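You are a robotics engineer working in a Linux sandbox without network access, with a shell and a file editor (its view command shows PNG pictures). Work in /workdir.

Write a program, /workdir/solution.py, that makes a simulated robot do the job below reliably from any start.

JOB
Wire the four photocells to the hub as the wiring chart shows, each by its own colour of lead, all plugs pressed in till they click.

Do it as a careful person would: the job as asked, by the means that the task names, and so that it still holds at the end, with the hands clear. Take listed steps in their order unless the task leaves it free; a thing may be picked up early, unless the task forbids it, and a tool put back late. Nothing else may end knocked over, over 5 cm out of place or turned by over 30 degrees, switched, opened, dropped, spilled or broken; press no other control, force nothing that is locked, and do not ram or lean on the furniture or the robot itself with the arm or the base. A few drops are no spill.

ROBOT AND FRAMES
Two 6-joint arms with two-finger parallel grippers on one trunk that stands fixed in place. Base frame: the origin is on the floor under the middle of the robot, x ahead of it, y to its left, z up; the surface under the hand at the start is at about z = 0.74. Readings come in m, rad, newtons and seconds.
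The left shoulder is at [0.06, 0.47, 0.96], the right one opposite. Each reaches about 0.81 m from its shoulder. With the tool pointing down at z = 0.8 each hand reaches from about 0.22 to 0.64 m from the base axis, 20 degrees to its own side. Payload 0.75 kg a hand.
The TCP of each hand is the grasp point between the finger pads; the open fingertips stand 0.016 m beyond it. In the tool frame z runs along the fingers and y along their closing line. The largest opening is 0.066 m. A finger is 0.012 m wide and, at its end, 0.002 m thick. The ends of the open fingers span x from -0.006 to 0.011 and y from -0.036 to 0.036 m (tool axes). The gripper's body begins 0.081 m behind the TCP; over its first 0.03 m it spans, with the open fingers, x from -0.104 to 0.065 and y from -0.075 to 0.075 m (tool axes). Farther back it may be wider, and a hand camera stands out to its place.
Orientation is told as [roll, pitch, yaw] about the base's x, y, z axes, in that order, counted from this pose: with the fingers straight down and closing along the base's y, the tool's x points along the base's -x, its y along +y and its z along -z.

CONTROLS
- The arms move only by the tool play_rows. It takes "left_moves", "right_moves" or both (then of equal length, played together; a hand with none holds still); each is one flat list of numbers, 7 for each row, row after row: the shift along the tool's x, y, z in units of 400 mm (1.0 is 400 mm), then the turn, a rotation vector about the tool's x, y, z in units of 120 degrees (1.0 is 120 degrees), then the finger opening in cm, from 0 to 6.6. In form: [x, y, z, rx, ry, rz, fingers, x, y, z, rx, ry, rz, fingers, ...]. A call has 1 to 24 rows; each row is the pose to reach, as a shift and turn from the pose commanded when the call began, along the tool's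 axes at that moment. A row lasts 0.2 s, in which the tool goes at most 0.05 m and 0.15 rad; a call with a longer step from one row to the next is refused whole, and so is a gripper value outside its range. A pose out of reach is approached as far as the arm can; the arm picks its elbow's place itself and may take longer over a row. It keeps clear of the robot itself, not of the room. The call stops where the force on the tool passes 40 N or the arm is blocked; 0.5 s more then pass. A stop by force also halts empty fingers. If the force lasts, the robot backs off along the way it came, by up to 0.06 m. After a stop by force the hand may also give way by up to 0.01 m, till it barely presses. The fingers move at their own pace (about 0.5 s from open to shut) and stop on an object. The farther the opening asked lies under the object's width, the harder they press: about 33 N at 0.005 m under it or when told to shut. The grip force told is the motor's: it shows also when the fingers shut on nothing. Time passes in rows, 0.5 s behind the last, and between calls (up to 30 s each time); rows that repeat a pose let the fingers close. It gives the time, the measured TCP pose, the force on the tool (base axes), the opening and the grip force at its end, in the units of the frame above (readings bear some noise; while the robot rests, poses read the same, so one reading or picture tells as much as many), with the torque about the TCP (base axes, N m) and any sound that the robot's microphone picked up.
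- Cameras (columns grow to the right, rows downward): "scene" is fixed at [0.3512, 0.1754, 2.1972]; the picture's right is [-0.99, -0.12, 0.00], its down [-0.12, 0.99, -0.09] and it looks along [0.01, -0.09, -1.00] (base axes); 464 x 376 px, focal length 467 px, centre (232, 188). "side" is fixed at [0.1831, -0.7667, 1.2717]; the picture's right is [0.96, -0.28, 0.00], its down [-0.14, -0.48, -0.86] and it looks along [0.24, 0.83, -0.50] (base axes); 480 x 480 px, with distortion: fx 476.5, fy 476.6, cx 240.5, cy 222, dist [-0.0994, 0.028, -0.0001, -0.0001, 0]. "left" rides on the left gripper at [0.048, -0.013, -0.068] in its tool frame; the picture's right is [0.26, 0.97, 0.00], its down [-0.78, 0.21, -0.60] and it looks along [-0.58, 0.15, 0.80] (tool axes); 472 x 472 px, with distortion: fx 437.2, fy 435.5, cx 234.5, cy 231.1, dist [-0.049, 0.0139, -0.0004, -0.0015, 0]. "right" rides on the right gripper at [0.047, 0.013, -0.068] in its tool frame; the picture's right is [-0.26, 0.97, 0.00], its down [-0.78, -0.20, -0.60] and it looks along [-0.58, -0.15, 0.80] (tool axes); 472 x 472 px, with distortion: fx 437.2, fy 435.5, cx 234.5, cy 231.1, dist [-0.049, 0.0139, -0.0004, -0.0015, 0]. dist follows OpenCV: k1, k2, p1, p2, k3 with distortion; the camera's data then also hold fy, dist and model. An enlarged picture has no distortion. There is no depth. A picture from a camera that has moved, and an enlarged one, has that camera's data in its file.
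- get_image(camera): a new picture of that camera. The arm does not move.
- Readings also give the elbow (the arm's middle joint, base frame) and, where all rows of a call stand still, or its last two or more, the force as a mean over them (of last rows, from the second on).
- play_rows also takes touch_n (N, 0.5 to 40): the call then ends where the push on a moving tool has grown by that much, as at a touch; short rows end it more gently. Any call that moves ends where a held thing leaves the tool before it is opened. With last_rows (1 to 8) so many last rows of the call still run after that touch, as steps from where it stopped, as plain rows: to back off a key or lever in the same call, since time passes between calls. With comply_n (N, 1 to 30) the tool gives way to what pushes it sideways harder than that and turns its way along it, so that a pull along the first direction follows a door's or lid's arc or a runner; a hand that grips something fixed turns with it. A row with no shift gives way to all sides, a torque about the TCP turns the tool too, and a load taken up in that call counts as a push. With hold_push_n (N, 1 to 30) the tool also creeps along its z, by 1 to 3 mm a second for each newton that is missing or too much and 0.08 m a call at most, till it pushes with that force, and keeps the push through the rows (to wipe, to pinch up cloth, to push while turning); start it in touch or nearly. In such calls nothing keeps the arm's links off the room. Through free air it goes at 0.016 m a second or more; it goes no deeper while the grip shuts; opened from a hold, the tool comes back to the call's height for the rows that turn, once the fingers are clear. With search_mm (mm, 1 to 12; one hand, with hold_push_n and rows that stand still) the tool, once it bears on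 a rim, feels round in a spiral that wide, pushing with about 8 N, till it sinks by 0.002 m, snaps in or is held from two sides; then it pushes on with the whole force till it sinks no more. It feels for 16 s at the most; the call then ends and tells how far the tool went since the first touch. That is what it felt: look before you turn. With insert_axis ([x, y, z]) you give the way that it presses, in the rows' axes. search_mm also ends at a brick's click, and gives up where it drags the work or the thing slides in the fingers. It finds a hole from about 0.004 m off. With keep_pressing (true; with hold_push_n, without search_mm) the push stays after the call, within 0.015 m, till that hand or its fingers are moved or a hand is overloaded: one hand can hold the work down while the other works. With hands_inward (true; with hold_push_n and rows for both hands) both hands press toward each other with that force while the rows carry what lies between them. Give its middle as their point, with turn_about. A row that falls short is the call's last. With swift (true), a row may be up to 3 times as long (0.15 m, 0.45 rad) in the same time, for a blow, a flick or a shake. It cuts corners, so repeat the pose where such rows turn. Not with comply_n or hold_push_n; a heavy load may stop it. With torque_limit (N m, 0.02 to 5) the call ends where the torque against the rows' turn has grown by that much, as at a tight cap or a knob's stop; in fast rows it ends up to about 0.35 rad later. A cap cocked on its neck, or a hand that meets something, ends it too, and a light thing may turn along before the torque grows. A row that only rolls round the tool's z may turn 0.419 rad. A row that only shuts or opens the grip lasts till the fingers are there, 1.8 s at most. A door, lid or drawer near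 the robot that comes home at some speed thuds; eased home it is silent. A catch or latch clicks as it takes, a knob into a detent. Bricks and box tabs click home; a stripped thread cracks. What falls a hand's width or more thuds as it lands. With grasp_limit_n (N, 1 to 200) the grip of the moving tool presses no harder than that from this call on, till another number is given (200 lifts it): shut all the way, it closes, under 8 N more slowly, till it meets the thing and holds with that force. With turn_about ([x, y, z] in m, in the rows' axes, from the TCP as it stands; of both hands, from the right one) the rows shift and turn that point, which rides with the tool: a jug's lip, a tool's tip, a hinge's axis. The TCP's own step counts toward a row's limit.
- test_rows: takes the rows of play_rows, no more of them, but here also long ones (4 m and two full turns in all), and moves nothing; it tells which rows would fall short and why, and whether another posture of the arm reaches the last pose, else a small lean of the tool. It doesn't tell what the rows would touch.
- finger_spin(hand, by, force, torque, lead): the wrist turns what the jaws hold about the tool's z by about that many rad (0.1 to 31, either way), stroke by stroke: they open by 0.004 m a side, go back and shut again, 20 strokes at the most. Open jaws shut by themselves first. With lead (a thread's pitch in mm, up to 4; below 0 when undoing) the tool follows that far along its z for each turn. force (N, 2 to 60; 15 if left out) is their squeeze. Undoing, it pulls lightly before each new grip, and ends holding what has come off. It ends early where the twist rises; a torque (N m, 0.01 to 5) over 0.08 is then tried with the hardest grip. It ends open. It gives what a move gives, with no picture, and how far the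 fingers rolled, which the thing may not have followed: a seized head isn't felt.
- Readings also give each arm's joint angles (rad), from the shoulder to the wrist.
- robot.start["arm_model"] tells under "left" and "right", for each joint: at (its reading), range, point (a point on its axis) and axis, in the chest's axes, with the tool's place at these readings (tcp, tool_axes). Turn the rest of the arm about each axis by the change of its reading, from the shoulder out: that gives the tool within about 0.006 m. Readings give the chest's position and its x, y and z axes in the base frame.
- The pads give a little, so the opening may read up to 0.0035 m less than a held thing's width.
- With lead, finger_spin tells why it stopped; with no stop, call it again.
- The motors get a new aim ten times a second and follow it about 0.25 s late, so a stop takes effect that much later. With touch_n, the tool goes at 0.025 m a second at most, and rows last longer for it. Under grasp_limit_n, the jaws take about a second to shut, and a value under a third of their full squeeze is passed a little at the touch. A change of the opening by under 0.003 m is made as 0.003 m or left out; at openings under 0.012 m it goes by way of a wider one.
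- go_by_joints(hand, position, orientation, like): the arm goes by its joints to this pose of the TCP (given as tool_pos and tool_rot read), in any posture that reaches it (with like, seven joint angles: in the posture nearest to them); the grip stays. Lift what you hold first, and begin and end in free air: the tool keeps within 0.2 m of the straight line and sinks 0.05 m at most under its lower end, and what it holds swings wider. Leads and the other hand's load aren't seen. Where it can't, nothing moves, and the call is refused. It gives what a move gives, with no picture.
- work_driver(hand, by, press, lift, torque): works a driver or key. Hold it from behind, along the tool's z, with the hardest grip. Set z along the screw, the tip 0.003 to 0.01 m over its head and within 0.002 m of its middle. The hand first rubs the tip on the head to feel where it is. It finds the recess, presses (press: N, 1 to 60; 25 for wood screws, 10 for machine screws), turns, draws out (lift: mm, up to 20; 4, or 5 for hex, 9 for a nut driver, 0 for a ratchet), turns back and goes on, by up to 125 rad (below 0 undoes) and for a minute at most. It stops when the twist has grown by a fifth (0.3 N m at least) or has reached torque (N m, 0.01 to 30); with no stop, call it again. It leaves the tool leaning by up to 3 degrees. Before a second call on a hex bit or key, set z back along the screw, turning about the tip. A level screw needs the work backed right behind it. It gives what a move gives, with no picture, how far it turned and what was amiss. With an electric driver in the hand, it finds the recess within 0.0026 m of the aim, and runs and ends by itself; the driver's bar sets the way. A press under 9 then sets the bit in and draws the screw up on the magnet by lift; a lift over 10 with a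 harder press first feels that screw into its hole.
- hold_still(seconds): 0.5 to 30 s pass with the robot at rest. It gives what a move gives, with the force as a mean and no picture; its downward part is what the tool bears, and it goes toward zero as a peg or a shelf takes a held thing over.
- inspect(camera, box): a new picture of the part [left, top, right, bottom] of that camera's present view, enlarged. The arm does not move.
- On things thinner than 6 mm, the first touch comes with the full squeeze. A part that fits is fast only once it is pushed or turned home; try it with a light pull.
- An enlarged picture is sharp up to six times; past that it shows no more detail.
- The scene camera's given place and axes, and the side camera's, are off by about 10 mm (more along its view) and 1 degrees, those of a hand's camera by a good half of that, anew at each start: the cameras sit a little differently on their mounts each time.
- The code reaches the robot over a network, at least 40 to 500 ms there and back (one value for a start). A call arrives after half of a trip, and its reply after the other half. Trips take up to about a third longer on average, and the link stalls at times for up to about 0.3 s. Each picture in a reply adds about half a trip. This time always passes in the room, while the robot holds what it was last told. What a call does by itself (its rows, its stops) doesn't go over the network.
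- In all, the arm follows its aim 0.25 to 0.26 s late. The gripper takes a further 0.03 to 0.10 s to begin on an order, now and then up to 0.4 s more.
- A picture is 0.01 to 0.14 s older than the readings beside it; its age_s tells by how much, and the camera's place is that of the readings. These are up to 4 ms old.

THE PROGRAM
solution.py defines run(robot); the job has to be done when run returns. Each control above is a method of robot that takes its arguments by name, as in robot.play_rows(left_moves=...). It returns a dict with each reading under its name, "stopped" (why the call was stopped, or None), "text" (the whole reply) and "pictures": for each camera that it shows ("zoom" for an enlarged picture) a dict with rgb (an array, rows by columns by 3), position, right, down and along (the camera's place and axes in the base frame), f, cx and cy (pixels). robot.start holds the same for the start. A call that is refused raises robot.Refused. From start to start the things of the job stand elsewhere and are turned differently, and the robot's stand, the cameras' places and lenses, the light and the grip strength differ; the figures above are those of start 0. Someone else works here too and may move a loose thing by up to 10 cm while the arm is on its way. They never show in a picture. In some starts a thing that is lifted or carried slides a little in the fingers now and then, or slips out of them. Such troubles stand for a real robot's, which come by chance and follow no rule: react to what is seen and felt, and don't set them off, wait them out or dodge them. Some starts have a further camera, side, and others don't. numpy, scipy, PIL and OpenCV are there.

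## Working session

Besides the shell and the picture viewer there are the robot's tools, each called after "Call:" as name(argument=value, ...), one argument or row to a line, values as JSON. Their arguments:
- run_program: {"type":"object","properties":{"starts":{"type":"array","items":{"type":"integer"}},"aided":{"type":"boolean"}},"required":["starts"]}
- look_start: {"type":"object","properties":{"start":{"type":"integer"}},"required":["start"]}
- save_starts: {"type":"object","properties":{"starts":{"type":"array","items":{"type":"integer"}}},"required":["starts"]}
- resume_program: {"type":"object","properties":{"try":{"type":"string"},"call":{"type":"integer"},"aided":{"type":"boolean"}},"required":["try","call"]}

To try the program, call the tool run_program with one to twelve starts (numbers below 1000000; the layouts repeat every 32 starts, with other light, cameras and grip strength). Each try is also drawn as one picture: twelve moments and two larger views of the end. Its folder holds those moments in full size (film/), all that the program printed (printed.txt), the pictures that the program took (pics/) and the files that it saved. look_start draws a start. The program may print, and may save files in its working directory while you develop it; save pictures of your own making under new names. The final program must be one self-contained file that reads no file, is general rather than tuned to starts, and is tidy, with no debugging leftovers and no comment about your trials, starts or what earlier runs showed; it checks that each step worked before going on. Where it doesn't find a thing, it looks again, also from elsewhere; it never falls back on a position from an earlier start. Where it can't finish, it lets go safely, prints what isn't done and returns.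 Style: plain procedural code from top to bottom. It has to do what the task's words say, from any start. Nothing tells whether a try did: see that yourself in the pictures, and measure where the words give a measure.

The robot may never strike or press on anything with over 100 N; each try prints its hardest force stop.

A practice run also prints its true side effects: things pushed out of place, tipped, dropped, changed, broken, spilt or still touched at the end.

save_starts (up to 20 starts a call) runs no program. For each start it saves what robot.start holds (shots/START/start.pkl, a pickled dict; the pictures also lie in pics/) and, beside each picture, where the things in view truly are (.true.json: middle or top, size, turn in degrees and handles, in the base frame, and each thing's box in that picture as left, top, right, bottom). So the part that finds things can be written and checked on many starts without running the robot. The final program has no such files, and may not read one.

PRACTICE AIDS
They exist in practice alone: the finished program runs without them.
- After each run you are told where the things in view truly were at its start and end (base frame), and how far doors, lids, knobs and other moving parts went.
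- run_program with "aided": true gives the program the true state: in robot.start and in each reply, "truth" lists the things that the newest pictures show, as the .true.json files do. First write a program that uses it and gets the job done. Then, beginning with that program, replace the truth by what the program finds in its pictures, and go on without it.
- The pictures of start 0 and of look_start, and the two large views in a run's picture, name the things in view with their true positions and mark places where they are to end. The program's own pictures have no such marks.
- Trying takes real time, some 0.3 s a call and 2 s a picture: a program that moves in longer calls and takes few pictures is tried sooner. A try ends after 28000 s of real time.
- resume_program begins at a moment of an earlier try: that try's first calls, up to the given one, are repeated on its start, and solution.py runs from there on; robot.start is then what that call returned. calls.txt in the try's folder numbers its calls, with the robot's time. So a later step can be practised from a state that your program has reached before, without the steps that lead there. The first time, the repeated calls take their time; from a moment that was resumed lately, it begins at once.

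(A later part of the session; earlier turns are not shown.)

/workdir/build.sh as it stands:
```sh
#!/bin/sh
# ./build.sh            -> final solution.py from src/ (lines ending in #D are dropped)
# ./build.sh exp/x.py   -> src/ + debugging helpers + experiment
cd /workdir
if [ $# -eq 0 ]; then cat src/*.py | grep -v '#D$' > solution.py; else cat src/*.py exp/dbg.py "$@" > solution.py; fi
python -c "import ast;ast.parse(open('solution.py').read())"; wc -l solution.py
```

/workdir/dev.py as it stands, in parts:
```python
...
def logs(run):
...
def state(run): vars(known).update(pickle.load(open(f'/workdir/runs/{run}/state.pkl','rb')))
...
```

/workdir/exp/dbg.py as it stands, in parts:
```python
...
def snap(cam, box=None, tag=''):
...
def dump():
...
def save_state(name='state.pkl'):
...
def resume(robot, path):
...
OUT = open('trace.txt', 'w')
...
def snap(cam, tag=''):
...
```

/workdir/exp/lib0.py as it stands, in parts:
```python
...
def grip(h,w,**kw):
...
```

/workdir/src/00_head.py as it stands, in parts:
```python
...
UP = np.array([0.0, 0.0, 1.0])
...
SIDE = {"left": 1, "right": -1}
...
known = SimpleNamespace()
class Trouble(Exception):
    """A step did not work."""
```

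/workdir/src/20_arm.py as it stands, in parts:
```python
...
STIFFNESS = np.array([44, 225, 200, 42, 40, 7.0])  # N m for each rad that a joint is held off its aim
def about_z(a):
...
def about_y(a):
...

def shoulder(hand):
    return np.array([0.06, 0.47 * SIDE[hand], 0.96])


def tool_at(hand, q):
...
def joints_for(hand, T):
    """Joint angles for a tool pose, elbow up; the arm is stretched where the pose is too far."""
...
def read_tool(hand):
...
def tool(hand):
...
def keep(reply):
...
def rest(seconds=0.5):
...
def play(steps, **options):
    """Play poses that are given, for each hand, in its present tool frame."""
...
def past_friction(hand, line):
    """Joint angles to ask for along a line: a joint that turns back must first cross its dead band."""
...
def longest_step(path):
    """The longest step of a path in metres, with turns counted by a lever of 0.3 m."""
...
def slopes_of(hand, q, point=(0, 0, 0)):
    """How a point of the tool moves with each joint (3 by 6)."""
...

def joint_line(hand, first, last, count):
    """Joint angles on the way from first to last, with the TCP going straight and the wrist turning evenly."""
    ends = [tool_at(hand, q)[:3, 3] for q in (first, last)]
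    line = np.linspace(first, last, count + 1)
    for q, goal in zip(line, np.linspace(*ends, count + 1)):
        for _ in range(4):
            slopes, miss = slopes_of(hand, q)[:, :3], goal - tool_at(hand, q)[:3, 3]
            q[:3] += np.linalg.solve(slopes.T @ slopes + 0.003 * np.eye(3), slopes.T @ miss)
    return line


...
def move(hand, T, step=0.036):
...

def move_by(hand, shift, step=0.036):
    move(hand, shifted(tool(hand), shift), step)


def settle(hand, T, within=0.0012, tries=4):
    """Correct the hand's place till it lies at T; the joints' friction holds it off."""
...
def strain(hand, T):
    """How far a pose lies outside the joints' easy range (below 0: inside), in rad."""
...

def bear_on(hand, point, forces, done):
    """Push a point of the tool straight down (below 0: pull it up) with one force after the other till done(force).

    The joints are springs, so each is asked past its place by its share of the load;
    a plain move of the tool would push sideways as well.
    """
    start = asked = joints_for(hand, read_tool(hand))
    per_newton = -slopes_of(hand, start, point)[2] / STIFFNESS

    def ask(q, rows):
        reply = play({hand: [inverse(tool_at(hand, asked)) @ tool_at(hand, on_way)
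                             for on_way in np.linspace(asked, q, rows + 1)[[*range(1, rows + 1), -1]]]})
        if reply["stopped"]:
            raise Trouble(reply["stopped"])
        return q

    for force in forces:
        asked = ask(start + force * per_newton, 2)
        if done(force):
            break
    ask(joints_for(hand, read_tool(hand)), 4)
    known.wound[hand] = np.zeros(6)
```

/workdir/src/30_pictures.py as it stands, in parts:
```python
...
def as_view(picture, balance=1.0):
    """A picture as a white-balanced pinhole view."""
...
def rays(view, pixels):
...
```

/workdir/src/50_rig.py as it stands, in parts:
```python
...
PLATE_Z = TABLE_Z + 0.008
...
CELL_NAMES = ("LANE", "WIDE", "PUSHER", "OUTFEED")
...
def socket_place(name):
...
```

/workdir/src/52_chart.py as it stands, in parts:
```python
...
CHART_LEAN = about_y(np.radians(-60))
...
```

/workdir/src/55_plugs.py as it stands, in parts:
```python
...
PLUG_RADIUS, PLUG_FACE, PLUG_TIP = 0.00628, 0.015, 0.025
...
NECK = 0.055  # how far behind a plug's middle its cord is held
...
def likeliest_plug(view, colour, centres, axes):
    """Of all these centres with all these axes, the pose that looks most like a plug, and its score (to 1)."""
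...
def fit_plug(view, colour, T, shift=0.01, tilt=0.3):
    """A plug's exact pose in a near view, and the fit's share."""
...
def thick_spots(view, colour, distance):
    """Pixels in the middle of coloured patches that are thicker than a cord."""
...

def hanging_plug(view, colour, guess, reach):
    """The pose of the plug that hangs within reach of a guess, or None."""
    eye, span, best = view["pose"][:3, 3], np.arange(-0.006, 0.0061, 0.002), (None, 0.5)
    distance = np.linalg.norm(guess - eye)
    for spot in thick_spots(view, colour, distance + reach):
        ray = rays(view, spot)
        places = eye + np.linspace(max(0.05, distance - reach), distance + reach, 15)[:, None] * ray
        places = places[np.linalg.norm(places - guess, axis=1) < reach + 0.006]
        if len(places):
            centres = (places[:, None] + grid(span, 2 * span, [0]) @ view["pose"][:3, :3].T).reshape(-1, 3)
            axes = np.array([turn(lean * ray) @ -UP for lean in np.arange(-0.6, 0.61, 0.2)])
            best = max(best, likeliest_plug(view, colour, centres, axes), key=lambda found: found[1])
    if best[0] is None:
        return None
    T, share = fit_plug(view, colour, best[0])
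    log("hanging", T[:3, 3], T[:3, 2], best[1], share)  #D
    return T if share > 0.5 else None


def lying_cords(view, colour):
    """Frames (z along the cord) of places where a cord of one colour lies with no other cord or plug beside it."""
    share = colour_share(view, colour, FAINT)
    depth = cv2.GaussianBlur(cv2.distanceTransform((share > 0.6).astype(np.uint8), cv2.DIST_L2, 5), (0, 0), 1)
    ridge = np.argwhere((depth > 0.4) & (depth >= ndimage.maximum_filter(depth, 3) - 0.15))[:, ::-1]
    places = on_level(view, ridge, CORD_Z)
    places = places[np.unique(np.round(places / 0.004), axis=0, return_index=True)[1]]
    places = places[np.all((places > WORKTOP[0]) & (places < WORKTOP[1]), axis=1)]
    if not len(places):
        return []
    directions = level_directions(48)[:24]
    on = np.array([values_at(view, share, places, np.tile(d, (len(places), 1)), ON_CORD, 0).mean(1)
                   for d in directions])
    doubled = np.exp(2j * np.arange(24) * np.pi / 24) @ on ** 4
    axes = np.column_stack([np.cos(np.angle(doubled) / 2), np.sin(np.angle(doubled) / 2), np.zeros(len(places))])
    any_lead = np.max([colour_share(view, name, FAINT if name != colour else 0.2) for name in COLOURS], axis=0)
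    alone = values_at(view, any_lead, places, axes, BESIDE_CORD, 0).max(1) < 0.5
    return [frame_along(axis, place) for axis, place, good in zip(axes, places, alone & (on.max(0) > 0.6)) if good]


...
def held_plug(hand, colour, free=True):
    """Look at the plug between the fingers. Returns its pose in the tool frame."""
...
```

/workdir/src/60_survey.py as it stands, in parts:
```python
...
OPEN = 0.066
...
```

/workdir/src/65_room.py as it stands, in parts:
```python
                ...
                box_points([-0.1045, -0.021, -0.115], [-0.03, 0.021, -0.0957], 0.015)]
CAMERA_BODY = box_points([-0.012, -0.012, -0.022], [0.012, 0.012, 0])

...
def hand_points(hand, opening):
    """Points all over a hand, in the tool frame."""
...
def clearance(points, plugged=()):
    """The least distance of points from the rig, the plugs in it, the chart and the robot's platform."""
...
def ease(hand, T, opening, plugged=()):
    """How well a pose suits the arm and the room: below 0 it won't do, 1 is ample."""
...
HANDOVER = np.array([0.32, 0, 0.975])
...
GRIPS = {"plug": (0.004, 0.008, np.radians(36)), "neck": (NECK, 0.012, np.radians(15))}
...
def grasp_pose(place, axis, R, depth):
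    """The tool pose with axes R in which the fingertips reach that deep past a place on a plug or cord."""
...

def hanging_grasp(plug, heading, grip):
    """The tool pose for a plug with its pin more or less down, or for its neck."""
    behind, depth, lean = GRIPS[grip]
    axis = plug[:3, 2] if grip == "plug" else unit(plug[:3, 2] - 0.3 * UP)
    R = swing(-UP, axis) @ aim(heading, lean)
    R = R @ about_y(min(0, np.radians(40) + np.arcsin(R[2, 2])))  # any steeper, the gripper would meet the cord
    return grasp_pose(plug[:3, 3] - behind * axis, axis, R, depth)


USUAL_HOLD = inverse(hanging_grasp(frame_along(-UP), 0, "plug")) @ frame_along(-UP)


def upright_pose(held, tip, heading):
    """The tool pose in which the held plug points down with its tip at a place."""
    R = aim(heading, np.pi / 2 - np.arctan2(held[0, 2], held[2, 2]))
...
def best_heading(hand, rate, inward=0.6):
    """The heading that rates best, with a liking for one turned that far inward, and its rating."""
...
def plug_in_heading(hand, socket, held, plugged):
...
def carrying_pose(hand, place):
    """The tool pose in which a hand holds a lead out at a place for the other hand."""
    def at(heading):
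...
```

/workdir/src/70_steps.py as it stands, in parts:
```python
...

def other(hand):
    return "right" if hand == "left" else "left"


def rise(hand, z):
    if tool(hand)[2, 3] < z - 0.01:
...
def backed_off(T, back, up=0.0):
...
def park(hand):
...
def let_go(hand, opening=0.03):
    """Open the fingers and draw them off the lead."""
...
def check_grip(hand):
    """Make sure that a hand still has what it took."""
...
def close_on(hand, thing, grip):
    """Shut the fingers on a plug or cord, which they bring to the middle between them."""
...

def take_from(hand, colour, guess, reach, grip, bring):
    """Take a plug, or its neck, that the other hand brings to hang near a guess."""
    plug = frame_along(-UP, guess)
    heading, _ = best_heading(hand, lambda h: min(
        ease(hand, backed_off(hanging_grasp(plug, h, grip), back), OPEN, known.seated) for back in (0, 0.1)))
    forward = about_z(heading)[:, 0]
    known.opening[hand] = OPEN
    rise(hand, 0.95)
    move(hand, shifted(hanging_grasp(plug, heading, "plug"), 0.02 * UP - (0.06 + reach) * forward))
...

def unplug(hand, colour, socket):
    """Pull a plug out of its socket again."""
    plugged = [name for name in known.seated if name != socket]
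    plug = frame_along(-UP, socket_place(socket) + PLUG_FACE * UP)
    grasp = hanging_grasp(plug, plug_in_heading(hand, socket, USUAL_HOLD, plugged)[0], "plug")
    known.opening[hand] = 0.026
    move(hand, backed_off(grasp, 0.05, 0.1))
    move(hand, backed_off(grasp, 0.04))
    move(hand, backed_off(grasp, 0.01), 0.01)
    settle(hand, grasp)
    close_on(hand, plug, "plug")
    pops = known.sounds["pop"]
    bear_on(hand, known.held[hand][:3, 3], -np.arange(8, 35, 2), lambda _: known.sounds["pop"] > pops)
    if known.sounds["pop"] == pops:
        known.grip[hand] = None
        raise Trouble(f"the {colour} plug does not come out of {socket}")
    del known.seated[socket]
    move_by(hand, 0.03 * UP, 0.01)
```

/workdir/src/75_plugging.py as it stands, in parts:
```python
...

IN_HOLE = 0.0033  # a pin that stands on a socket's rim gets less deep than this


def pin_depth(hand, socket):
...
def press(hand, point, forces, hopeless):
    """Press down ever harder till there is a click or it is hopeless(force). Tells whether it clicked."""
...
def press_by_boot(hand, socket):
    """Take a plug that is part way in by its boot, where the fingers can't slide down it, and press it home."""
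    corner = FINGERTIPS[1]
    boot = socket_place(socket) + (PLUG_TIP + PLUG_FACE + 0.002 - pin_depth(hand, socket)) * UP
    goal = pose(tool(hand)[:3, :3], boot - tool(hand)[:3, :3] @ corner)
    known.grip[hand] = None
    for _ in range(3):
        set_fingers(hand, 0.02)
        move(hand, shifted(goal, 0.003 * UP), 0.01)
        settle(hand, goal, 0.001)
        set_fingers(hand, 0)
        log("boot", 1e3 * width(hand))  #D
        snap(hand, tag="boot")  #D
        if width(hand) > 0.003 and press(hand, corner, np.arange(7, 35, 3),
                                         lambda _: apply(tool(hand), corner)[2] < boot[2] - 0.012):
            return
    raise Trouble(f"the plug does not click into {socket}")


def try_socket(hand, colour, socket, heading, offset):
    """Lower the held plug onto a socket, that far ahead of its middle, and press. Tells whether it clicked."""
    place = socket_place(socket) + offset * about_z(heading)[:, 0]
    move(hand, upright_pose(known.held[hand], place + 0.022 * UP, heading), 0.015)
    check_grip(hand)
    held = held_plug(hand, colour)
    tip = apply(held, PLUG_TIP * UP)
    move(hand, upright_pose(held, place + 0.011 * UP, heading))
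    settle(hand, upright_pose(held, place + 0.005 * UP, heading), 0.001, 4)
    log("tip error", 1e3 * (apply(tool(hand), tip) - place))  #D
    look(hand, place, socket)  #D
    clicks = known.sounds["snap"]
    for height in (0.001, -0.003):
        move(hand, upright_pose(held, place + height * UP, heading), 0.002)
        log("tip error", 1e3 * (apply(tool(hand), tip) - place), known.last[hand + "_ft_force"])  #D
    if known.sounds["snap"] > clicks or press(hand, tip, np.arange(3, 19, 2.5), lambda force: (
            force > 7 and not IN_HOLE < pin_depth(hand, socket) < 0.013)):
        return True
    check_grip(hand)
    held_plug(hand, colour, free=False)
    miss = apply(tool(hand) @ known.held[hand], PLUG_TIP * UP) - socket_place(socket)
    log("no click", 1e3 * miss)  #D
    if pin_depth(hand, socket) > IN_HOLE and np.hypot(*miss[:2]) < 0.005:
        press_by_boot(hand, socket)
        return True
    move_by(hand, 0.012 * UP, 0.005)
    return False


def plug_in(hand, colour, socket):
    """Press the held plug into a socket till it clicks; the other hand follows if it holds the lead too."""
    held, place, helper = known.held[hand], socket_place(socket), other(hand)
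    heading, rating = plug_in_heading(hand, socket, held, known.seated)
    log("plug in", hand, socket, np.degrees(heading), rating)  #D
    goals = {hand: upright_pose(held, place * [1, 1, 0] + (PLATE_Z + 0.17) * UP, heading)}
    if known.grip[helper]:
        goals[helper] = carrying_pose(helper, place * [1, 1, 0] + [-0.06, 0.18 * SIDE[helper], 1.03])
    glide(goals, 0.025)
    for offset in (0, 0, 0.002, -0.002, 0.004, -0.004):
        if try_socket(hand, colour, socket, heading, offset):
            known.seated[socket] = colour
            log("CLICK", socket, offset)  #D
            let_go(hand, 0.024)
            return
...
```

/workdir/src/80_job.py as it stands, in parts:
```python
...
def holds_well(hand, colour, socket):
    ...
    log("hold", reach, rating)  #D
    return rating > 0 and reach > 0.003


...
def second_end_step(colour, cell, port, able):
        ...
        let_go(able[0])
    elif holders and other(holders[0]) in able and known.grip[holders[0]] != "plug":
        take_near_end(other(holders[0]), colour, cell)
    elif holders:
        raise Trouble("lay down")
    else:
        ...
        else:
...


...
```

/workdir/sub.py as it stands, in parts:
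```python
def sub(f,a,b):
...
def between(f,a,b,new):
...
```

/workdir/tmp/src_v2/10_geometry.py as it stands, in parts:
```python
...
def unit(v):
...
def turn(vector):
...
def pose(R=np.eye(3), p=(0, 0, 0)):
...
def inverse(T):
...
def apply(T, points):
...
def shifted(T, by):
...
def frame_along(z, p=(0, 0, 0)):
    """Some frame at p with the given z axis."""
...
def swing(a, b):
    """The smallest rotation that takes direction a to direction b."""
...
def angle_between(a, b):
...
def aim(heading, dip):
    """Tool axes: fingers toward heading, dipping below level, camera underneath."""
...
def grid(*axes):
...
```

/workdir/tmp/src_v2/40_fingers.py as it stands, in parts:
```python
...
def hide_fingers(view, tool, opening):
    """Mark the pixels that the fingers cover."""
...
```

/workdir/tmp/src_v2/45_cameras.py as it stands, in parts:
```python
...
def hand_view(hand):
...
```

View /workdir/tmp/a.png

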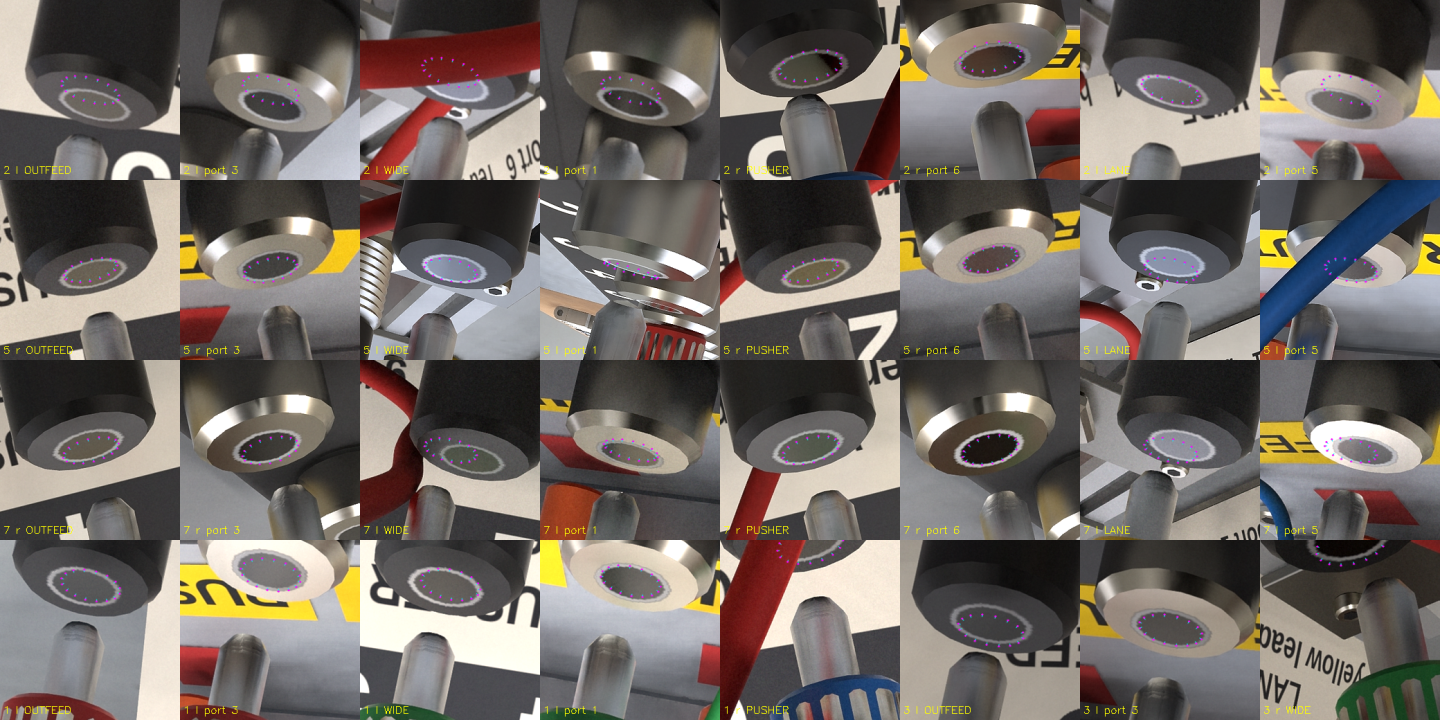

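```bash
cd /workdir && cat >> exp/dbg.py <<'EOF'

STEPS = []
_log = log
def log(*a):
    _log(*a)
    if a and a[0] in ('STEP', 'plug in', 'MARK'):
        STEPS.append(pickle.loads(pickle.dumps({k: v for k, v in vars(known).items() if k not in ('robot', 'lens', 'scene', 'last', 'sightings')} | dict(t=known.last['time_s']))))
        pickle.dump(STEPS, open('steps.pkl', 'wb'))
def resume_step(robot, run):
    """state0.pkl plus the last step's state before the moment resumed"""
    vars(known).update(pickle.load(open(f'/workdir/runs/{run}/state0.pkl', 'rb')))
    known.robot = robot; r = robot.hold_still(seconds=0.5)
    vars(known).update([s for s in pickle.load(open(f'/workdir/runs/{run}/steps.pkl', 'rb')) if s['t'] <= r['time_s']][-1])
    keep(r); save_state('state0.pkl')
EOF
awk '$1>=118 && $1<138' runs/023_start1/trace.txt | cut -c1-130; awk '$2>118 && $2<130' runs/023_start1/calls.txt | tr '\n' '|'
cat > exp/e14.py <<'EOF'
def wiggle_on(hand, point, forces, done, wig):
    start = asked = joints_for(hand, read_tool(hand))
    per_newton = -slopes_of(hand, start, point)[2] / STIFFNESS
    def ask(qs):
        reply = play({hand: [inverse(tool_at(hand, asked)) @ tool_at(hand, q) for q in qs]})
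        if reply["stopped"]: raise Trouble(reply["stopped"])
        return qs[-1]
    for force in forces:
        q = start + force * per_newton
        asked = ask([(asked+q)/2, q] + [q + w for w in wig] + [q])
        if done(force): break
    ask(list(np.linspace(asked, joints_for(hand, read_tool(hand)), 5)[1:]))
    known.wound[hand] = np.zeros(6)
def run(robot):
    resume(robot,'/workdir/runs/023_start1/state0.pkl')
    known.opening={'left':0,'right':0}; known.grip={'left':'plug','right':'neck'}; known.held={'left':USUAL_HOLD}
    hand,colour,socket='left','red','OUTFEED'
    try:
        place=socket_place(socket); heading=np.radians(-25)
        held=held_plug(hand,colour); tip=apply(held,PLUG_TIP*UP)
        move(hand, upright_pose(held, place + 0.011 * UP, heading))
        settle(hand, upright_pose(held, place + 0.005 * UP, heading), 0.001, 4)
        for height in (0.001, -0.003):
            move(hand, upright_pose(held, place + height * UP, heading), 0.002)
        def done(force):
            log("  press", force, (1e3 * (apply(tool(hand), tip) - place)).round(1), known.last[hand + "_ft_force"], known.last[hand + "_wrist_torque"], known.last.get("heard"), (tool(hand)@held)[:2,2])
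            return 'snap' in str(known.last.get('heard'))
        bear_on(hand, tip, np.arange(3, 19, 2.5), done)
        if known.sounds['snap']: return
        held=held_plug(hand,colour,False); tip=apply(held,PLUG_TIP*UP); log('depth',apply(tool(hand), tip) - place)
        e=np.eye(6)[5]
        for a in (0.03,0.06,0.1):
            wiggle_on(hand, tip, [8,11,14,17], done, [a*e,a*e,-a*e,-a*e]*2)
            if known.sounds['snap']: return
            held=held_plug(hand,colour,False); tip=apply(held,PLUG_TIP*UP); log('depth',apply(tool(hand), tip) - place)
    except Exception as e:
        import traceback; traceback.print_exc(file=OUT); print('FAILED',repr(e))
    finally:
        dump()
EOF
./build.sh exp/e14.py
```

```text
118 STEP red ['left', 'right'] {'left': 'plug', 'right': 'neck'} ['OUTFEED', 'port 3']
118 held [ 6.8113 -0.1546 13.3681] [ 0.8112 -0.0025  0.5847] tip moved [-1.0248 -0.2177  1.7895] 0.889
118 hold 0.007 0.758
118 plug in left OUTFEED -25.0 0.758
123 grip left plug 11.8 32.8
123 held [ 6.8374 -0.2038 13.3739] [ 0.8087 -0.0015  0.5882] tip moved [-0.037  -0.0236  0.093 ] 0.758
125 tip error [-0.1155  0.0249  4.1213]
126 tip error [-0.4771  1.6909 -1.5855] [-4.4, 10.1, 3.2]
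127 tip error [ 0.1368 -0.6011 -1.0421] [-6.5, 12.0, 4.1]
128   press 3.0 [ 0.2  0.2 -0.9] [-2.3, 5.1, 5.5] None
129   press 5.5 [ 0.2  0.5 -2. ] [-3.3, 5.2, 7.5] None
130   press 8.0 [ 0.4  0.5 -2.7] [-0.1, -1.1, 9.2] None
132   press 10.5 [ 0.1  0.6 -3.6] [-1.5, 5.6, 11.5] None
133   press 13.0 [ 0.2  0.7 -4.1] [-2.8, 5.1, 14.7] None
134   press 15.5 [ 0.5  0.8 -4.3] [-1.7, 4.6, 15.8] None
135   press 18.0 [ 0.6  0.8 -4.8] [-0.5, 6.0, 18.1] None
137 grip left plug 11.8 33.1
137 held [ 6.8677 -0.1421 13.3063] [ 0.8141 -0.0002  0.5807] tip moved [ 0.1655  0.0943 -0.2553] 0.897
137 no click [-0.0553 -0.0632 -5.9239]
89 118.2 s play_rows|90 118.3 s inspect|91 121.5 s play_rows|92 123.1 s play_rows|93 123.2 s inspect|94 124.1 s play_rows|95 125.0 s play_rows|96 125.0 s inspect|97 126.0 s play_rows|98 127.0 s play_rows|99 128.2 s play_rows|100 129.4 s play_rows|1580 solution.py
```

Call:
resume_program(
  try="023_start1",
  call=92,
)

```text
start 1: the program ran to its end; ended at 153 s after 23 calls; force stops 0; side effects: red cell lead a is still touched; red cell lead is still touched; picture: runs/024_start1/film.png
truly, at the start (base frame, m): yellow lead middle [0.349, -0.313, 0.744]; yellow plug middle [0.229, -0.296, 0.746], turned -89.0 degrees; yellow plug middle [0.219, -0.343, 0.746], turned -83.0 degrees; green lead middle [0.35, 0.241, 0.743]; green plug middle [0.222, 0.23, 0.746], turned -74.0 degrees; green plug middle [0.235, 0.184, 0.746], turned -74.0 degrees; blue lead middle [0.387, 0.338, 0.743]; blue plug middle [0.26, 0.325, 0.746], turned -74.0 degrees; blue plug middle [0.274, 0.279, 0.746], turned -74.0 degrees; red lead middle [0.388, -0.255, 0.744]; red plug middle [0.269, -0.208, 0.746], turned -101.0 degrees; red plug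 middle [0.261, -0.255, 0.746], turned -101.0 degrees; wiring chart middle [0.652, 0.111, 0.873], turned -89.0 degrees
truly, at the end (base frame, m): yellow lead middle [0.308, -0.235, 0.743]; yellow plug middle [0.211, -0.298, 0.747], turned -40.0 degrees; yellow plug middle [0.221, -0.339, 0.747], turned -46.0 degrees; green lead middle [0.35, 0.241, 0.743]; green plug middle [0.222, 0.23, 0.746], turned -74.0 degrees; green plug middle [0.235, 0.184, 0.746], turned -74.0 degrees; blue lead middle [0.387, 0.338, 0.743]; blue plug middle [0.26, 0.325, 0.746], turned -74.0 degrees; blue plug middle [0.274, 0.279, 0.746], turned -74.0 degrees; red lead middle [0.489, -0.177, 0.973]; red plug middle [0.463, -0.081, 0.838], turned -123.0 degrees; red plug middle [0.408, -0.254, 0.974], turned -128.0 degrees; wiring chart middle [0.652, 0.111, 0.873], turned -89.0 degrees
```

```bash
cd /workdir && cat runs/024_start1/trace.txt | cut -c1-170
```

```text
124 held [ 6.8698 -0.2059 13.3516] [ 0.8073 -0.0015  0.5901] tip moved [ 0.8896 -0.2434  1.5301] 0.747
132   press 3.0 [ 0.2 -0.1 -1.8] [0.2, 0.4, 3.5] [-0.22, -0.18, 0.02] None [-0.0009  0.0001]
133   press 5.5 [-0.  -0.1 -2.5] [-1.3, 5.0, 6.4] [-0.22, -0.17, -0.06] None [-0.0047 -0.0017]
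134   press 8.0 [ 0.3  0.3 -3.1] [1.5, -1.8, 7.3] [-0.17, -0.15, 0.03] None [-0.0043 -0.0012]
135   press 10.5 [ 0.3 -0.  -4. ] [3.8, -6.4, 8.5] [-0.21, -0.22, 0.04] None [-0.0061 -0.0037]
136   press 13.0 [ 0.5  0.2 -4.8] [1.0, 0.3, 12.4] [-0.36, -0.23, -0.14] None [-0.0099 -0.0039]
138   press 15.5 [ 0.5  0.3 -5. ] [7.6, -10.0, 14.5] [-0.16, -0.18, 0.1] None [-0.012  -0.0049]
139   press 18.0 [ 0.2  0.5 -5.6] [2.5, -0.8, 15.8] [-0.5, -0.36, -0.23] None [-0.015  -0.0078]
140 held [ 6.8203 -0.1794 13.3876] [ 0.8081 -0.0058  0.589 ] tip moved [-0.0299 -0.0816  0.0083] 0.845
140 depth [-0.0003  0.0001 -0.0058]
143   press 8 [ 0.   0.3 -5.9] [-2.9, 1.9, 10.2] [-0.07, -0.02, -0.17] None [-0.0225 -0.0058]
146   press 11 [ 0.2 -0.  -6.3] [0.4, -1.1, 14.7] [-0.1, 0.02, -0.16] None [-0.0204 -0.0095]
149   press 14 [ 0.2  0.2 -6.7] [1.4, -3.2, 14.8] [-0.06, -0.17, -0.11] None [-0.022  -0.0048]
152 HEARD snap STOP None
152   press 17 [-0.2  0.4 -9.7] [3.5, -2.7, 16.3] [-0.36, -0.26, -0.27] snap [-0.0298 -0.0112]
```

```bash
cd /workdir
cat > tmp/ed.py <<'EOF'
from sub import *
f='src/20_arm.py'
between(f,'def joint_line(','def move_by(','''def joint_line(hand, first, last, shares):
    """Joint angles at shares of the way from first to last, with the TCP going straight."""
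    ends = [tool_at(hand, q)[:3, 3] for q in (first, last)]
    line = first + np.outer(shares, last - first)
    for q, goal in zip(line, ends[0] + np.outer(shares, ends[1] - ends[0])):
        for _ in range(4):
            slopes, miss = slopes_of(hand, q)[:, :3], goal - tool_at(hand, q)[:3, 3]
            q[:3] += np.linalg.solve(slopes.T @ slopes + 0.003 * np.eye(3), slopes.T @ miss)
    return line


def glide(goals, step=0.036, ramp=1):
    """Take one hand or both straight to true poses, speeding up and slowing down over ramp rows."""
    ends = {hand: (joints_for(hand, read_tool(hand)), joints_for(hand, T) - known.offsets[hand])
            for hand, T in goals.items()}
    count = ramp
    while True:
        shares = np.r_[0, np.cumsum(np.convolve(np.ones(count) / count, np.ones(ramp) / ramp))]
        lines = {hand: joint_line(hand, *ends[hand], shares) for hand in ends}
        longest = max(longest_step([tool_at(hand, q) for q in line]) for hand, line in lines.items())
        if longest <= step:
            break
        count = int(count * longest / step) + 1
        if count > 300:
            raise Trouble("no way for the arm")
    paths = {hand: [tool_at(hand, q) for q in past_friction(hand, line)] for hand, line in lines.items()}
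    for first in range(0, len(shares) - 1, 24):
        stopped = play({hand: [inverse(path[first]) @ T for T in path[first + 1:first + 25]]
                        for hand, path in paths.items()})["stopped"]
        if stopped:
            raise Trouble(stopped)


def move(hand, T, step=0.036):
    glide({hand: T}, step)


def carry(hand, T):
    """Move a hand from which a lead hangs; ramps as long as one swing of it leave it hanging still."""
    glide({hand: T}, ramp=6)


''')
between(f,'def bear_on(',None,'''def bear_on(hand, point, forces, done):
    """Push a point of the tool straight down (below 0: pull it up) with one force after the other till done(force).

    The joints are springs, so each is asked past its place by its share of the load; a plain move
    of the tool would push sideways as well. The wrist rocks a little, which keeps a pin from jamming.
    """
    start = asked = joints_for(hand, read_tool(hand))
    per_newton = -slopes_of(hand, start, point)[2] / STIFFNESS
    rocking = np.outer([1, 1, -1, -1, 1, 1, -1, -1, 0], [0, 0, 0, 0, 0, 0.03])

    def ask(line):
        stopped = play({hand: [inverse(tool_at(hand, asked)) @ tool_at(hand, q) for q in line]})["stopped"]
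        if stopped:
            raise Trouble(stopped)
        return line[-1]

    for force in forces:
        loaded = start + force * per_newton
        asked = ask([*np.linspace(asked, loaded, 3)[1:], *(loaded + rocking)])
        if done(force):
            break
    ask(np.linspace(asked, joints_for(hand, read_tool(hand)), 6)[1:])
    known.wound[hand] = np.zeros(6)
''')
f='src/55_plugs.py'
between(f,'def hanging_plug(','def lying_cords(','''def hanging_plug(view, colour, guess, reach):
    """The pose of the plug that hangs within reach of a guess, or None."""
    eye, span, best = view["pose"][:3, 3], np.arange(-0.006, 0.0061, 0.002), (None, 0.45)
    distance = np.linalg.norm(guess - eye)
    for spot in thick_spots(view, colour, distance + reach):
        ray = rays(view, spot)
        places = eye + np.linspace(max(0.05, distance - reach), distance + reach, 15)[:, None] * ray
        places = places[np.linalg.norm(places - guess, axis=1) < reach + 0.006]
        if len(places):
            centres = (places[:, None] + grid(span, 2 * span, [0]) @ view["pose"][:3, :3].T).reshape(-1, 3)
            axes = np.array([turn(lean * ray) @ -UP for lean in np.arange(-1, 1.01, 0.2)])
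            best = max(best, likeliest_plug(view, colour, centres, axes), key=lambda found: found[1])
    if best[0] is None:
        return None
    centre, axis = best[0][:3, 3], best[0][:3, 2]
    across = unit(np.cross(axis, centre - eye))
    starts = [frame_along(turn(tilt * across) @ axis, eye + farther * (centre - eye))
              for tilt in (0, -0.3, 0.3, -0.6, 0.6) for farther in (1, 0.93, 1.07)]
    T, share = max((fit_plug(view, colour, start) for start in starts), key=lambda fit: fit[1])
    log("hanging", T[:3, 3], T[:3, 2], best[1], share)  #D
    return T if share > 0.55 and T[2, 2] < 0 else None


''')
f='src/65_room.py'
between(f,'def hanging_grasp(','USUAL_HOLD =','''def hanging_grasp(plug, heading, grip):
    """The tool pose for a plug with its pin more or less down, or for its neck."""
    behind, depth, lean = GRIPS[grip]
    axis = plug[:3, 2] if grip == "plug" else unit(plug[:3, 2] - 0.3 * UP)
    R = swing(-UP, axis) @ aim(heading, lean)
    R = R @ about_y(min(0, np.radians(56) + np.arcsin(R[2, 2])))
    if -np.arcsin(R[2, 2]) > np.radians(41):  # the bracket would meet the cord: let it pass beside it
        forward, left, _ = about_z(np.arctan2(R[1, 2], R[0, 2])).T
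        aside = R @ BRACKET @ left
        R = turn(-np.copysign(max(0, 0.038 - abs(aside)), aside) / 0.14 * forward) @ R
    return grasp_pose(plug[:3, 3] - behind * axis, axis, R, depth)


''')
sub(f,'CAMERA_BODY =','BRACKET = np.array([-0.1045, 0, -0.0957])\nCAMERA_BODY =')
s=open(f).read()+'''

def escort_pose(hand, plugging, lean):
    """The pose for the hand that holds one end while the other hand, at a pose, holds the other end's plug.

    It keeps ahead of that hand, lean off the vertical, so that the cord can't catch behind the gripper.
    """
    plug, heading = apply(plugging, known.held[other(hand)][:3, 3]), np.arctan2(*plugging[1::-1, 2])
    poses = {aside: carrying_pose(hand, plug + 0.28 * about_z(heading + aside * SIDE[hand]) @ about_y(lean) @ UP)
             for aside in np.radians([0, 20, 40, 60, 80])}
    wish = np.clip(np.radians(60) + heading * -SIDE[hand], 0.3, 1.0)
    return poses[max(poses, key=lambda aside: min(0.6, ease(hand, poses[aside], 0)) - 0.3 * abs(aside - wish))]
'''
open(f,'w').write(s)
f='src/70_steps.py'
sub(f,'''def other(hand):
    return "right" if hand == "left" else "left"


''','')
sub('src/20_arm.py','def shoulder(hand):','''def other(hand):
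    return "right" if hand == "left" else "left"


def shoulder(hand):''')
between(f,'def take_from(','def unplug(','''def wait_for_plug(hand, place, reach):
    """Put an empty hand where it sees all within reach of a place, ready to take a plug there. Returns its heading."""
    plug = frame_along(-UP, place)
    heading, _ = best_heading(hand, lambda h: min(
        ease(hand, backed_off(hanging_grasp(plug, h, "plug"), back), OPEN, known.seated) for back in (0, 0.1)))
    known.opening[hand] = OPEN
    rise(hand, 0.95)
    move(hand, shifted(hanging_grasp(plug, heading, "plug"), 0.02 * UP - (0.06 + reach) * about_z(heading)[:, 0]))
    return heading


def still_plug(hand, colour, guess, reach, within):
    """Watch the plug that hangs within reach of a guess till it is still. Returns its pose, or None."""
    seen = []
    for look in range(14):
        rest(0.6)
        check_grip(other(hand))
        plug = hanging_plug(hand_view(hand), colour, guess, reach)
        if plug is not None:
            seen.append(plug)
        if len(seen) > 1 and np.linalg.norm(seen[-1][:3, 3] - seen[-2][:3, 3]) < within:
            return seen[-1]
        if look > 2 * len(seen) + 1:
            break
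    return None


def take_hanging(hand, colour, plug, heading, grip):
    """Close in on a hanging plug, looking again on the way, and take it or its neck."""
    forward = about_z(heading)[:, 0]
    known.opening[hand] = 0.046
    for back in (0.05, 0.025, 0.025):
        settle(hand, shifted(hanging_grasp(plug, heading, "plug"), -back * forward), 0.003, 2)
        before, plug = plug, still_plug(hand, colour, plug[:3, 3], 0.035, 0.0025)
        if plug is None:
            raise Trouble(f"the hanging {colour} plug is out of sight")
        if back < 0.03 and np.linalg.norm(plug[:3, 3] - before[:3, 3]) < 0.005:
            break
    log("drop", known.grip[other(hand)], tool(other(hand))[:3, 3] - plug[:3, 3])  #D
    grasp = hanging_grasp(plug, heading, grip)
    if grip == "neck":
        move(hand, shifted(grasp, -0.03 * forward))
    settle(hand, grasp, 0.0015, 3)
    snap(hand, tag="to close")  #D
    close_on(hand, plug, grip)


def take_far_end(hand, colour, grip):
    """The other hand lifts the lead till its far plug hangs free, and this hand takes that end."""
    holder = other(hand)
    drops = [0.31, 0.22, 0.38] if known.grip[holder] == "cord" else [0.375, 0.29, 0.2]
    rise(holder, 0.95)
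    carry(holder, carrying_pose(holder, np.array([0.33, tool(holder)[1, 3], HANDOVER[2] + drops[0]])))
    heading = wait_for_plug(hand, HANDOVER, 0.075)
    for drop in drops:
        carry(holder, carrying_pose(holder, HANDOVER + [-0.02, 0.03 * SIDE[holder], drop]))
        plug = still_plug(hand, colour, HANDOVER, 0.085, 0.006)
        if plug is not None:
            if known.grip[holder] == "neck" and tool(holder)[2, 3] - plug[2, 3] < 0.335:
                known.grip[holder] = "cord"
            take_hanging(hand, colour, plug, heading, grip)
            return
    raise Trouble(f"no {colour} plug hangs in view")


def take_near_end(hand, colour, cell):
    """Take the plug that hangs under the other hand, of a lead that already sits in a photocell."""
    holder, away = other(hand), (HANDOVER - socket_place(cell)) * [1, 1, 0]
    place = socket_place(cell) + unit(away) * min(0.18, np.linalg.norm(away))
    place[2] = HANDOVER[2]
    heading = wait_for_plug(hand, place, 0.05)
    rise(holder, 1.0)
    move(holder, carrying_pose(holder, (socket_place(cell) + place) * [0.5, 0.5, 0] + 1.1 * UP))
    carry(holder, carrying_pose(holder, place + NECK * UP))
    for _ in range(3):
        plug = still_plug(hand, colour, place, 0.065, 0.004)
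        if plug is None:
            known.grip[holder] = "cord"
            raise Trouble(f"no {colour} plug hangs in view")
        upright = pose(swing(plug[:3, 2], -UP) @ tool(holder)[:3, :3], tool(holder)[:3, 3])
        if angle_between(plug[:3, 2], -UP) < 0.15 or strain(holder, upright) > 0:
            break
        carry(holder, upright)
    take_hanging(hand, colour, plug, heading, "plug")


def lay_down(hand, cell):
    """Lay the free end of a lead that sits in a photocell on the table beside the rig."""
    spots = apply(known.rig, grid(np.arange(-0.12, 0.1, 0.03), np.arange(-0.27, 0.28, 0.03), [0.045]))
    spots = [spot for spot in spots if clearance(spot[None] - 0.045 * UP) > 0.04]
    poses = [pose(aim(heading, 0.8), spot) for spot in spots for heading in np.array([0.3, 0.8, 1.3]) * -SIDE[hand]]
    T = max(poses, key=lambda T: min(0.4, ease(hand, T, 0.03, known.seated))
            - 2 * np.linalg.norm(T[:3, 3] - socket_place(cell)))
    move(hand, shifted(T, [-0.04, 0, 0.16]), 0.02)
    move(hand, T, 0.02)
    let_go(hand)
    park(hand)


''')
f='src/75_plugging.py'
sub(f,'''    goal = pose(tool(hand)[:3, :3], boot - tool(hand)[:3, :3] @ corner)
''','''    R = tool(hand)[:3, :3]
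    goal = pose(R, boot + 0.005 * unit(R[:, 2] * [1, 1, 0]) - R @ corner)
''')
sub(f,'np.arange(7, 35, 3)','np.arange(8, 33, 4)')
sub(f,'np.arange(3, 19, 2.5)','(4, 8, 11, 14, 17, 20, 20)')
sub(f,'''that far ahead of its middle, and press. Tells whether it clicked."""
    place = socket_place(socket) + offset * about_z(heading)[:, 0]
''','''offset (ahead, left) from its middle, and press. Tells if it clicked."""
    place = socket_place(socket) + about_z(heading)[:, :2] @ offset
''')
between(f,'    goals = {hand: upright_pose','        if try_socket','''    way = [(place * [1, 1, 0] + (PLATE_Z + 0.17) * UP, 0.7), (place + 0.022 * UP, 0.6)]
    if known.grip[helper] and tool(helper)[2, 3] < tool(hand)[2, 3]:
        way.insert(0, (HANDOVER + [0.02, 0.03 * SIDE[hand], 0.08], np.pi / 2))
    for tip, lean in way:
        goals = {hand: upright_pose(held, tip, heading)}
        if known.grip[helper]:
            goals[helper] = escort_pose(helper, goals[hand], lean)
        glide(goals, 0.025)
    for offset in OFFSETS:
''')
sub(f,'less deep than this\n','''less deep than this
OFFSETS = 0.001 * np.array([(0, 0), (0, 0), (2.2, 0), (-2.2, 0), (0, 2.2), (0, -2.2), (4, 1), (-4, -1)])
''')
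f='src/80_job.py'
sub(f,'return rating > 0 and','return rating > 0.1 and')
sub(f,'''other(holders[0]) in able and known.grip[holders[0]] != "plug":''','''other(holders[0]) in able and known.grip[holders[0]] == "neck":''')
sub(f,'''        raise Trouble("lay down")''','''        lay_down(holders[0], cell)''')
EOF
PYTHONPATH=. python tmp/ed.py
cat > tmp/t2.py <<'EOF'
exec(open('dev.py').read())
# hanging fits on the pictures that failed; bracket side-step; escort poses
for run,h,c,idx,g in (('023_start5','right','green',[50,51,52],[0.337,0.047,0.975]),('023_start5','left','green',[61,62,63],[0.311,0.003,0.971]),('023_start0','left','red',[28],[0.32,0,1.02])):
    state(run); L=logs(run)
    for i in idx:
        e=L[i]; v=as_view(e['pic'],known.balance[h]); v['pose']=e['tool'][h]@known.mount[h]; hide_fingers(v,e['tool'][h],e['width'][h]); t=time.time(); hanging_plug(v,c,np.array(g),0.04); print('   ',i,round(time.time()-t,2))
for ax in ([-.4,0,-1],[-.4,.1,-1],[-.4,-.1,-1],[-.4,.4,-1]):
    g=hanging_grasp(frame_along(ax),0,'plug'); print(apply(g,BRACKET),g[:3,2],(inverse(g)@frame_along(ax))[:3,2])
R=pickle.load(open('tmp/rigs.pkl','rb')); known.held={h:USUAL_HOLD for h in SIDE}; known.seated={}
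for s in (10,17,19,0):
    known.rig=pose(p=R[s]); known.chart=pose(CHART_LEAN,R[s]+[0.19,0,-0.008])
    for cell in CELL_NAMES:
        for h in SIDE:
            hd,r=plug_in_heading(h,cell,USUAL_HOLD,[])
            if r<0.35: continue
            out=''
            for tip,lean in ((HANDOVER + [0.02, 0.03 * SIDE[h], 0.08],np.pi/2),(socket_place(cell)+0.096*UP,.7),(socket_place(cell)+0.022*UP,.6)):
                G=upright_pose(USUAL_HOLD,tip,hd); E=escort_pose(other(h),G,lean); d=E[:3,3]-G[:3,3]
                A,B=apply(G,hand_points(h,0.012)),apply(E,hand_points(other(h),0)); gap=np.min(np.linalg.norm(A[:,None]-B[None],axis=2))
                out+=f' | own{ease(h,G,.012):.1f} e{ease(other(h),E,0):.1f} rel{np.degrees(np.arctan2(d[1],d[0])-hd):.0f} gap{gap:.2f}'
            print(s,cell,h,round(np.degrees(hd)),out)
EOF
python tmp/t2.py
```

```text
hanging [0.3383 0.0541 0.9757] [ 0.481  -0.0576 -0.8748] 0.82683766 0.96462205063213
    50 0.18
hanging [0.3372 0.047  0.9745] [ 0.5134 -0.0423 -0.8571] 0.7878726 0.9845438965884121
    51 0.13
hanging [0.336  0.0462 0.9743] [ 0.5463 -0.0279 -0.8371] 0.785107 0.9691531801223756
    52 0.14
hanging [0.3026 0.0064 0.9717] [-0.4279  0.1423 -0.8926] 0.85122496 0.9397041058540345
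    61 0.13
hanging [0.3133 0.004  0.972 ] [-0.2613  0.1125 -0.9587] 0.8788259 0.734292693788355
    62 0.16
hanging [0.2997 0.0089 0.972 ] [-0.468   0.1708 -0.8671] 0.8079075 0.9115696447545834
    63 0.16
hanging [ 0.319  -0.0106  1.0219] [ 0.1812  0.7222 -0.6676] 1.0 1.0
    28 0.19
[0.0312 0.0381 0.1453] [ 0.5592 -0.2223 -0.7987] [0.8081 0.2489 0.5339]
[ 0.0347 -0.035   0.1459] [ 0.5402  0.1885 -0.8202] [ 0.806  -0.1368  0.5759]
[0.0347 0.035  0.1459] [ 0.5402 -0.1885 -0.8202] [0.806  0.1368 0.5759]
[ 0.0324 -0.0546  0.1405] [ 0.5519  0.2571 -0.7933] [0.809  0.     0.5878]
10 LANE left -10  | own1.0 e1.0 rel-39 gap0.25 | own1.0 e1.0 rel-58 gap0.17 | own0.9 e0.8 rel-39 gap0.15
10 LANE right 25  | own1.0 e1.0 rel39 gap0.26 | own0.9 e1.0 rel39 gap0.18 | own0.6 e1.0 rel39 gap0.17
10 WIDE left -20  | own1.0 e1.0 rel-39 gap0.26 | own0.9 e1.0 rel-39 gap0.19 | own0.7 e1.0 rel-39 gap0.17
10 WIDE right 10  | own1.0 e1.0 rel39 gap0.25 | own1.0 e0.7 rel39 gap0.14 | own1.0 e0.9 rel39 gap0.16
10 PUSHER right 5  | own1.0 e1.0 rel59 gap0.24 | own1.0 e0.7 rel58 gap0.17 | own0.8 e0.9 rel58 gap0.16
10 OUTFEED right 0  | own1.0 e1.0 rel59 gap0.23 | own0.9 e0.7 rel78 gap0.16 | own0.8 e0.9 rel78 gap0.15
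17 LANE left 0  | own1.0 e1.0 rel-59 gap0.23 | own0.7 e0.7 rel-78 gap0.16 | own0.7 e0.6 rel-78 gap0.15
17 WIDE left 0  | own1.0 e1.0 rel-59 gap0.23 | own1.0 e0.6 rel-58 gap0.16 | own1.0 e0.7 rel-58 gap0.16
17 PUSHER left -10  | own1.0 e1.0 rel-39 gap0.25 | own0.9 e0.8 rel-39 gap0.16 | own0.8 e1.0 rel-39 gap0.17
17 PUSHER right 30  | own1.0 e1.0 rel20 gap0.26 | own0.8 e1.0 rel19 gap0.20 | own0.6 e1.0 rel19 gap0.18
17 OUTFEED left -15  | own1.0 e1.0 rel-39 gap0.26 | own1.0 e1.0 rel-39 gap0.19 | own0.8 e1.0 rel-39 gap0.17
17 OUTFEED right 15  | own1.0 e1.0 rel39 gap0.26 | own1.0 e1.0 rel39 gap0.19 | own1.0 e1.0 rel39 gap0.17
19 LANE left -15  | own1.0 e1.0 rel-39 gap0.26 | own0.6 e1.0 rel-39 gap0.18 | own0.7 e1.0 rel-39 gap0.17
19 WIDE left -20  | own1.0 e1.0 rel-39 gap0.26 | own0.6 e1.0 rel-39 gap0.18 | own0.6 e1.0 rel-39 gap0.17
19 WIDE right 30  | own1.0 e1.0 rel20 gap0.26 | own1.0 e1.0 rel19 gap0.20 | own0.9 e1.0 rel19 gap0.18
19 PUSHER left -20  | own1.0 e1.0 rel-39 gap0.26 | own0.9 e1.0 rel-39 gap0.18 | own0.8 e1.0 rel-39 gap0.17
19 PUSHER right 25  | own1.0 e1.0 rel39 gap0.26 | own1.0 e1.0 rel39 gap0.18 | own0.8 e1.0 rel39 gap0.17
19 OUTFEED left -25  | own1.0 e1.0 rel-39 gap0.26 | own1.0 e1.0 rel-39 gap0.18 | own0.8 e1.0 rel-39 gap0.17
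19 OUTFEED right 20  | own1.0 e1.0 rel39 gap0.26 | own1.0 e1.0 rel39 gap0.18 | own0.8 e1.0 rel39 gap0.17
0 LANE left 0  | own1.0 e1.0 rel-59 gap0.23 | own1.0 e1.0 rel-78 gap0.16 | own0.9 e1.0 rel-78 gap0.15
0 WIDE left -5  | own1.0 e1.0 rel-59 gap0.24 | own1.0 e1.0 rel-58 gap0.17 | own0.9 e1.0 rel-58 gap0.16
0 PUSHER left -10  | own1.0 e1.0 rel-39 gap0.25 | own1.0 e1.0 rel-39 gap0.17 | own1.0 e1.0 rel-39 gap0.17
0 PUSHER right 20  | own1.0 e1.0 rel39 gap0.26 | own1.0 e1.0 rel39 gap0.18 | own0.9 e1.0 rel39 gap0.17
0 OUTFEED left -20  | own1.0 e1.0 rel-39 gap0.26 | own1.0 e1.0 rel-39 gap0.18 | own0.8 e1.0 rel-39 gap0.17
0 OUTFEED right 10  | own1.0 e1.0 rel39 gap0.25 | own1.0 e1.0 rel39 gap0.18 | own1.0 e1.0 rel39 gap0.17
```

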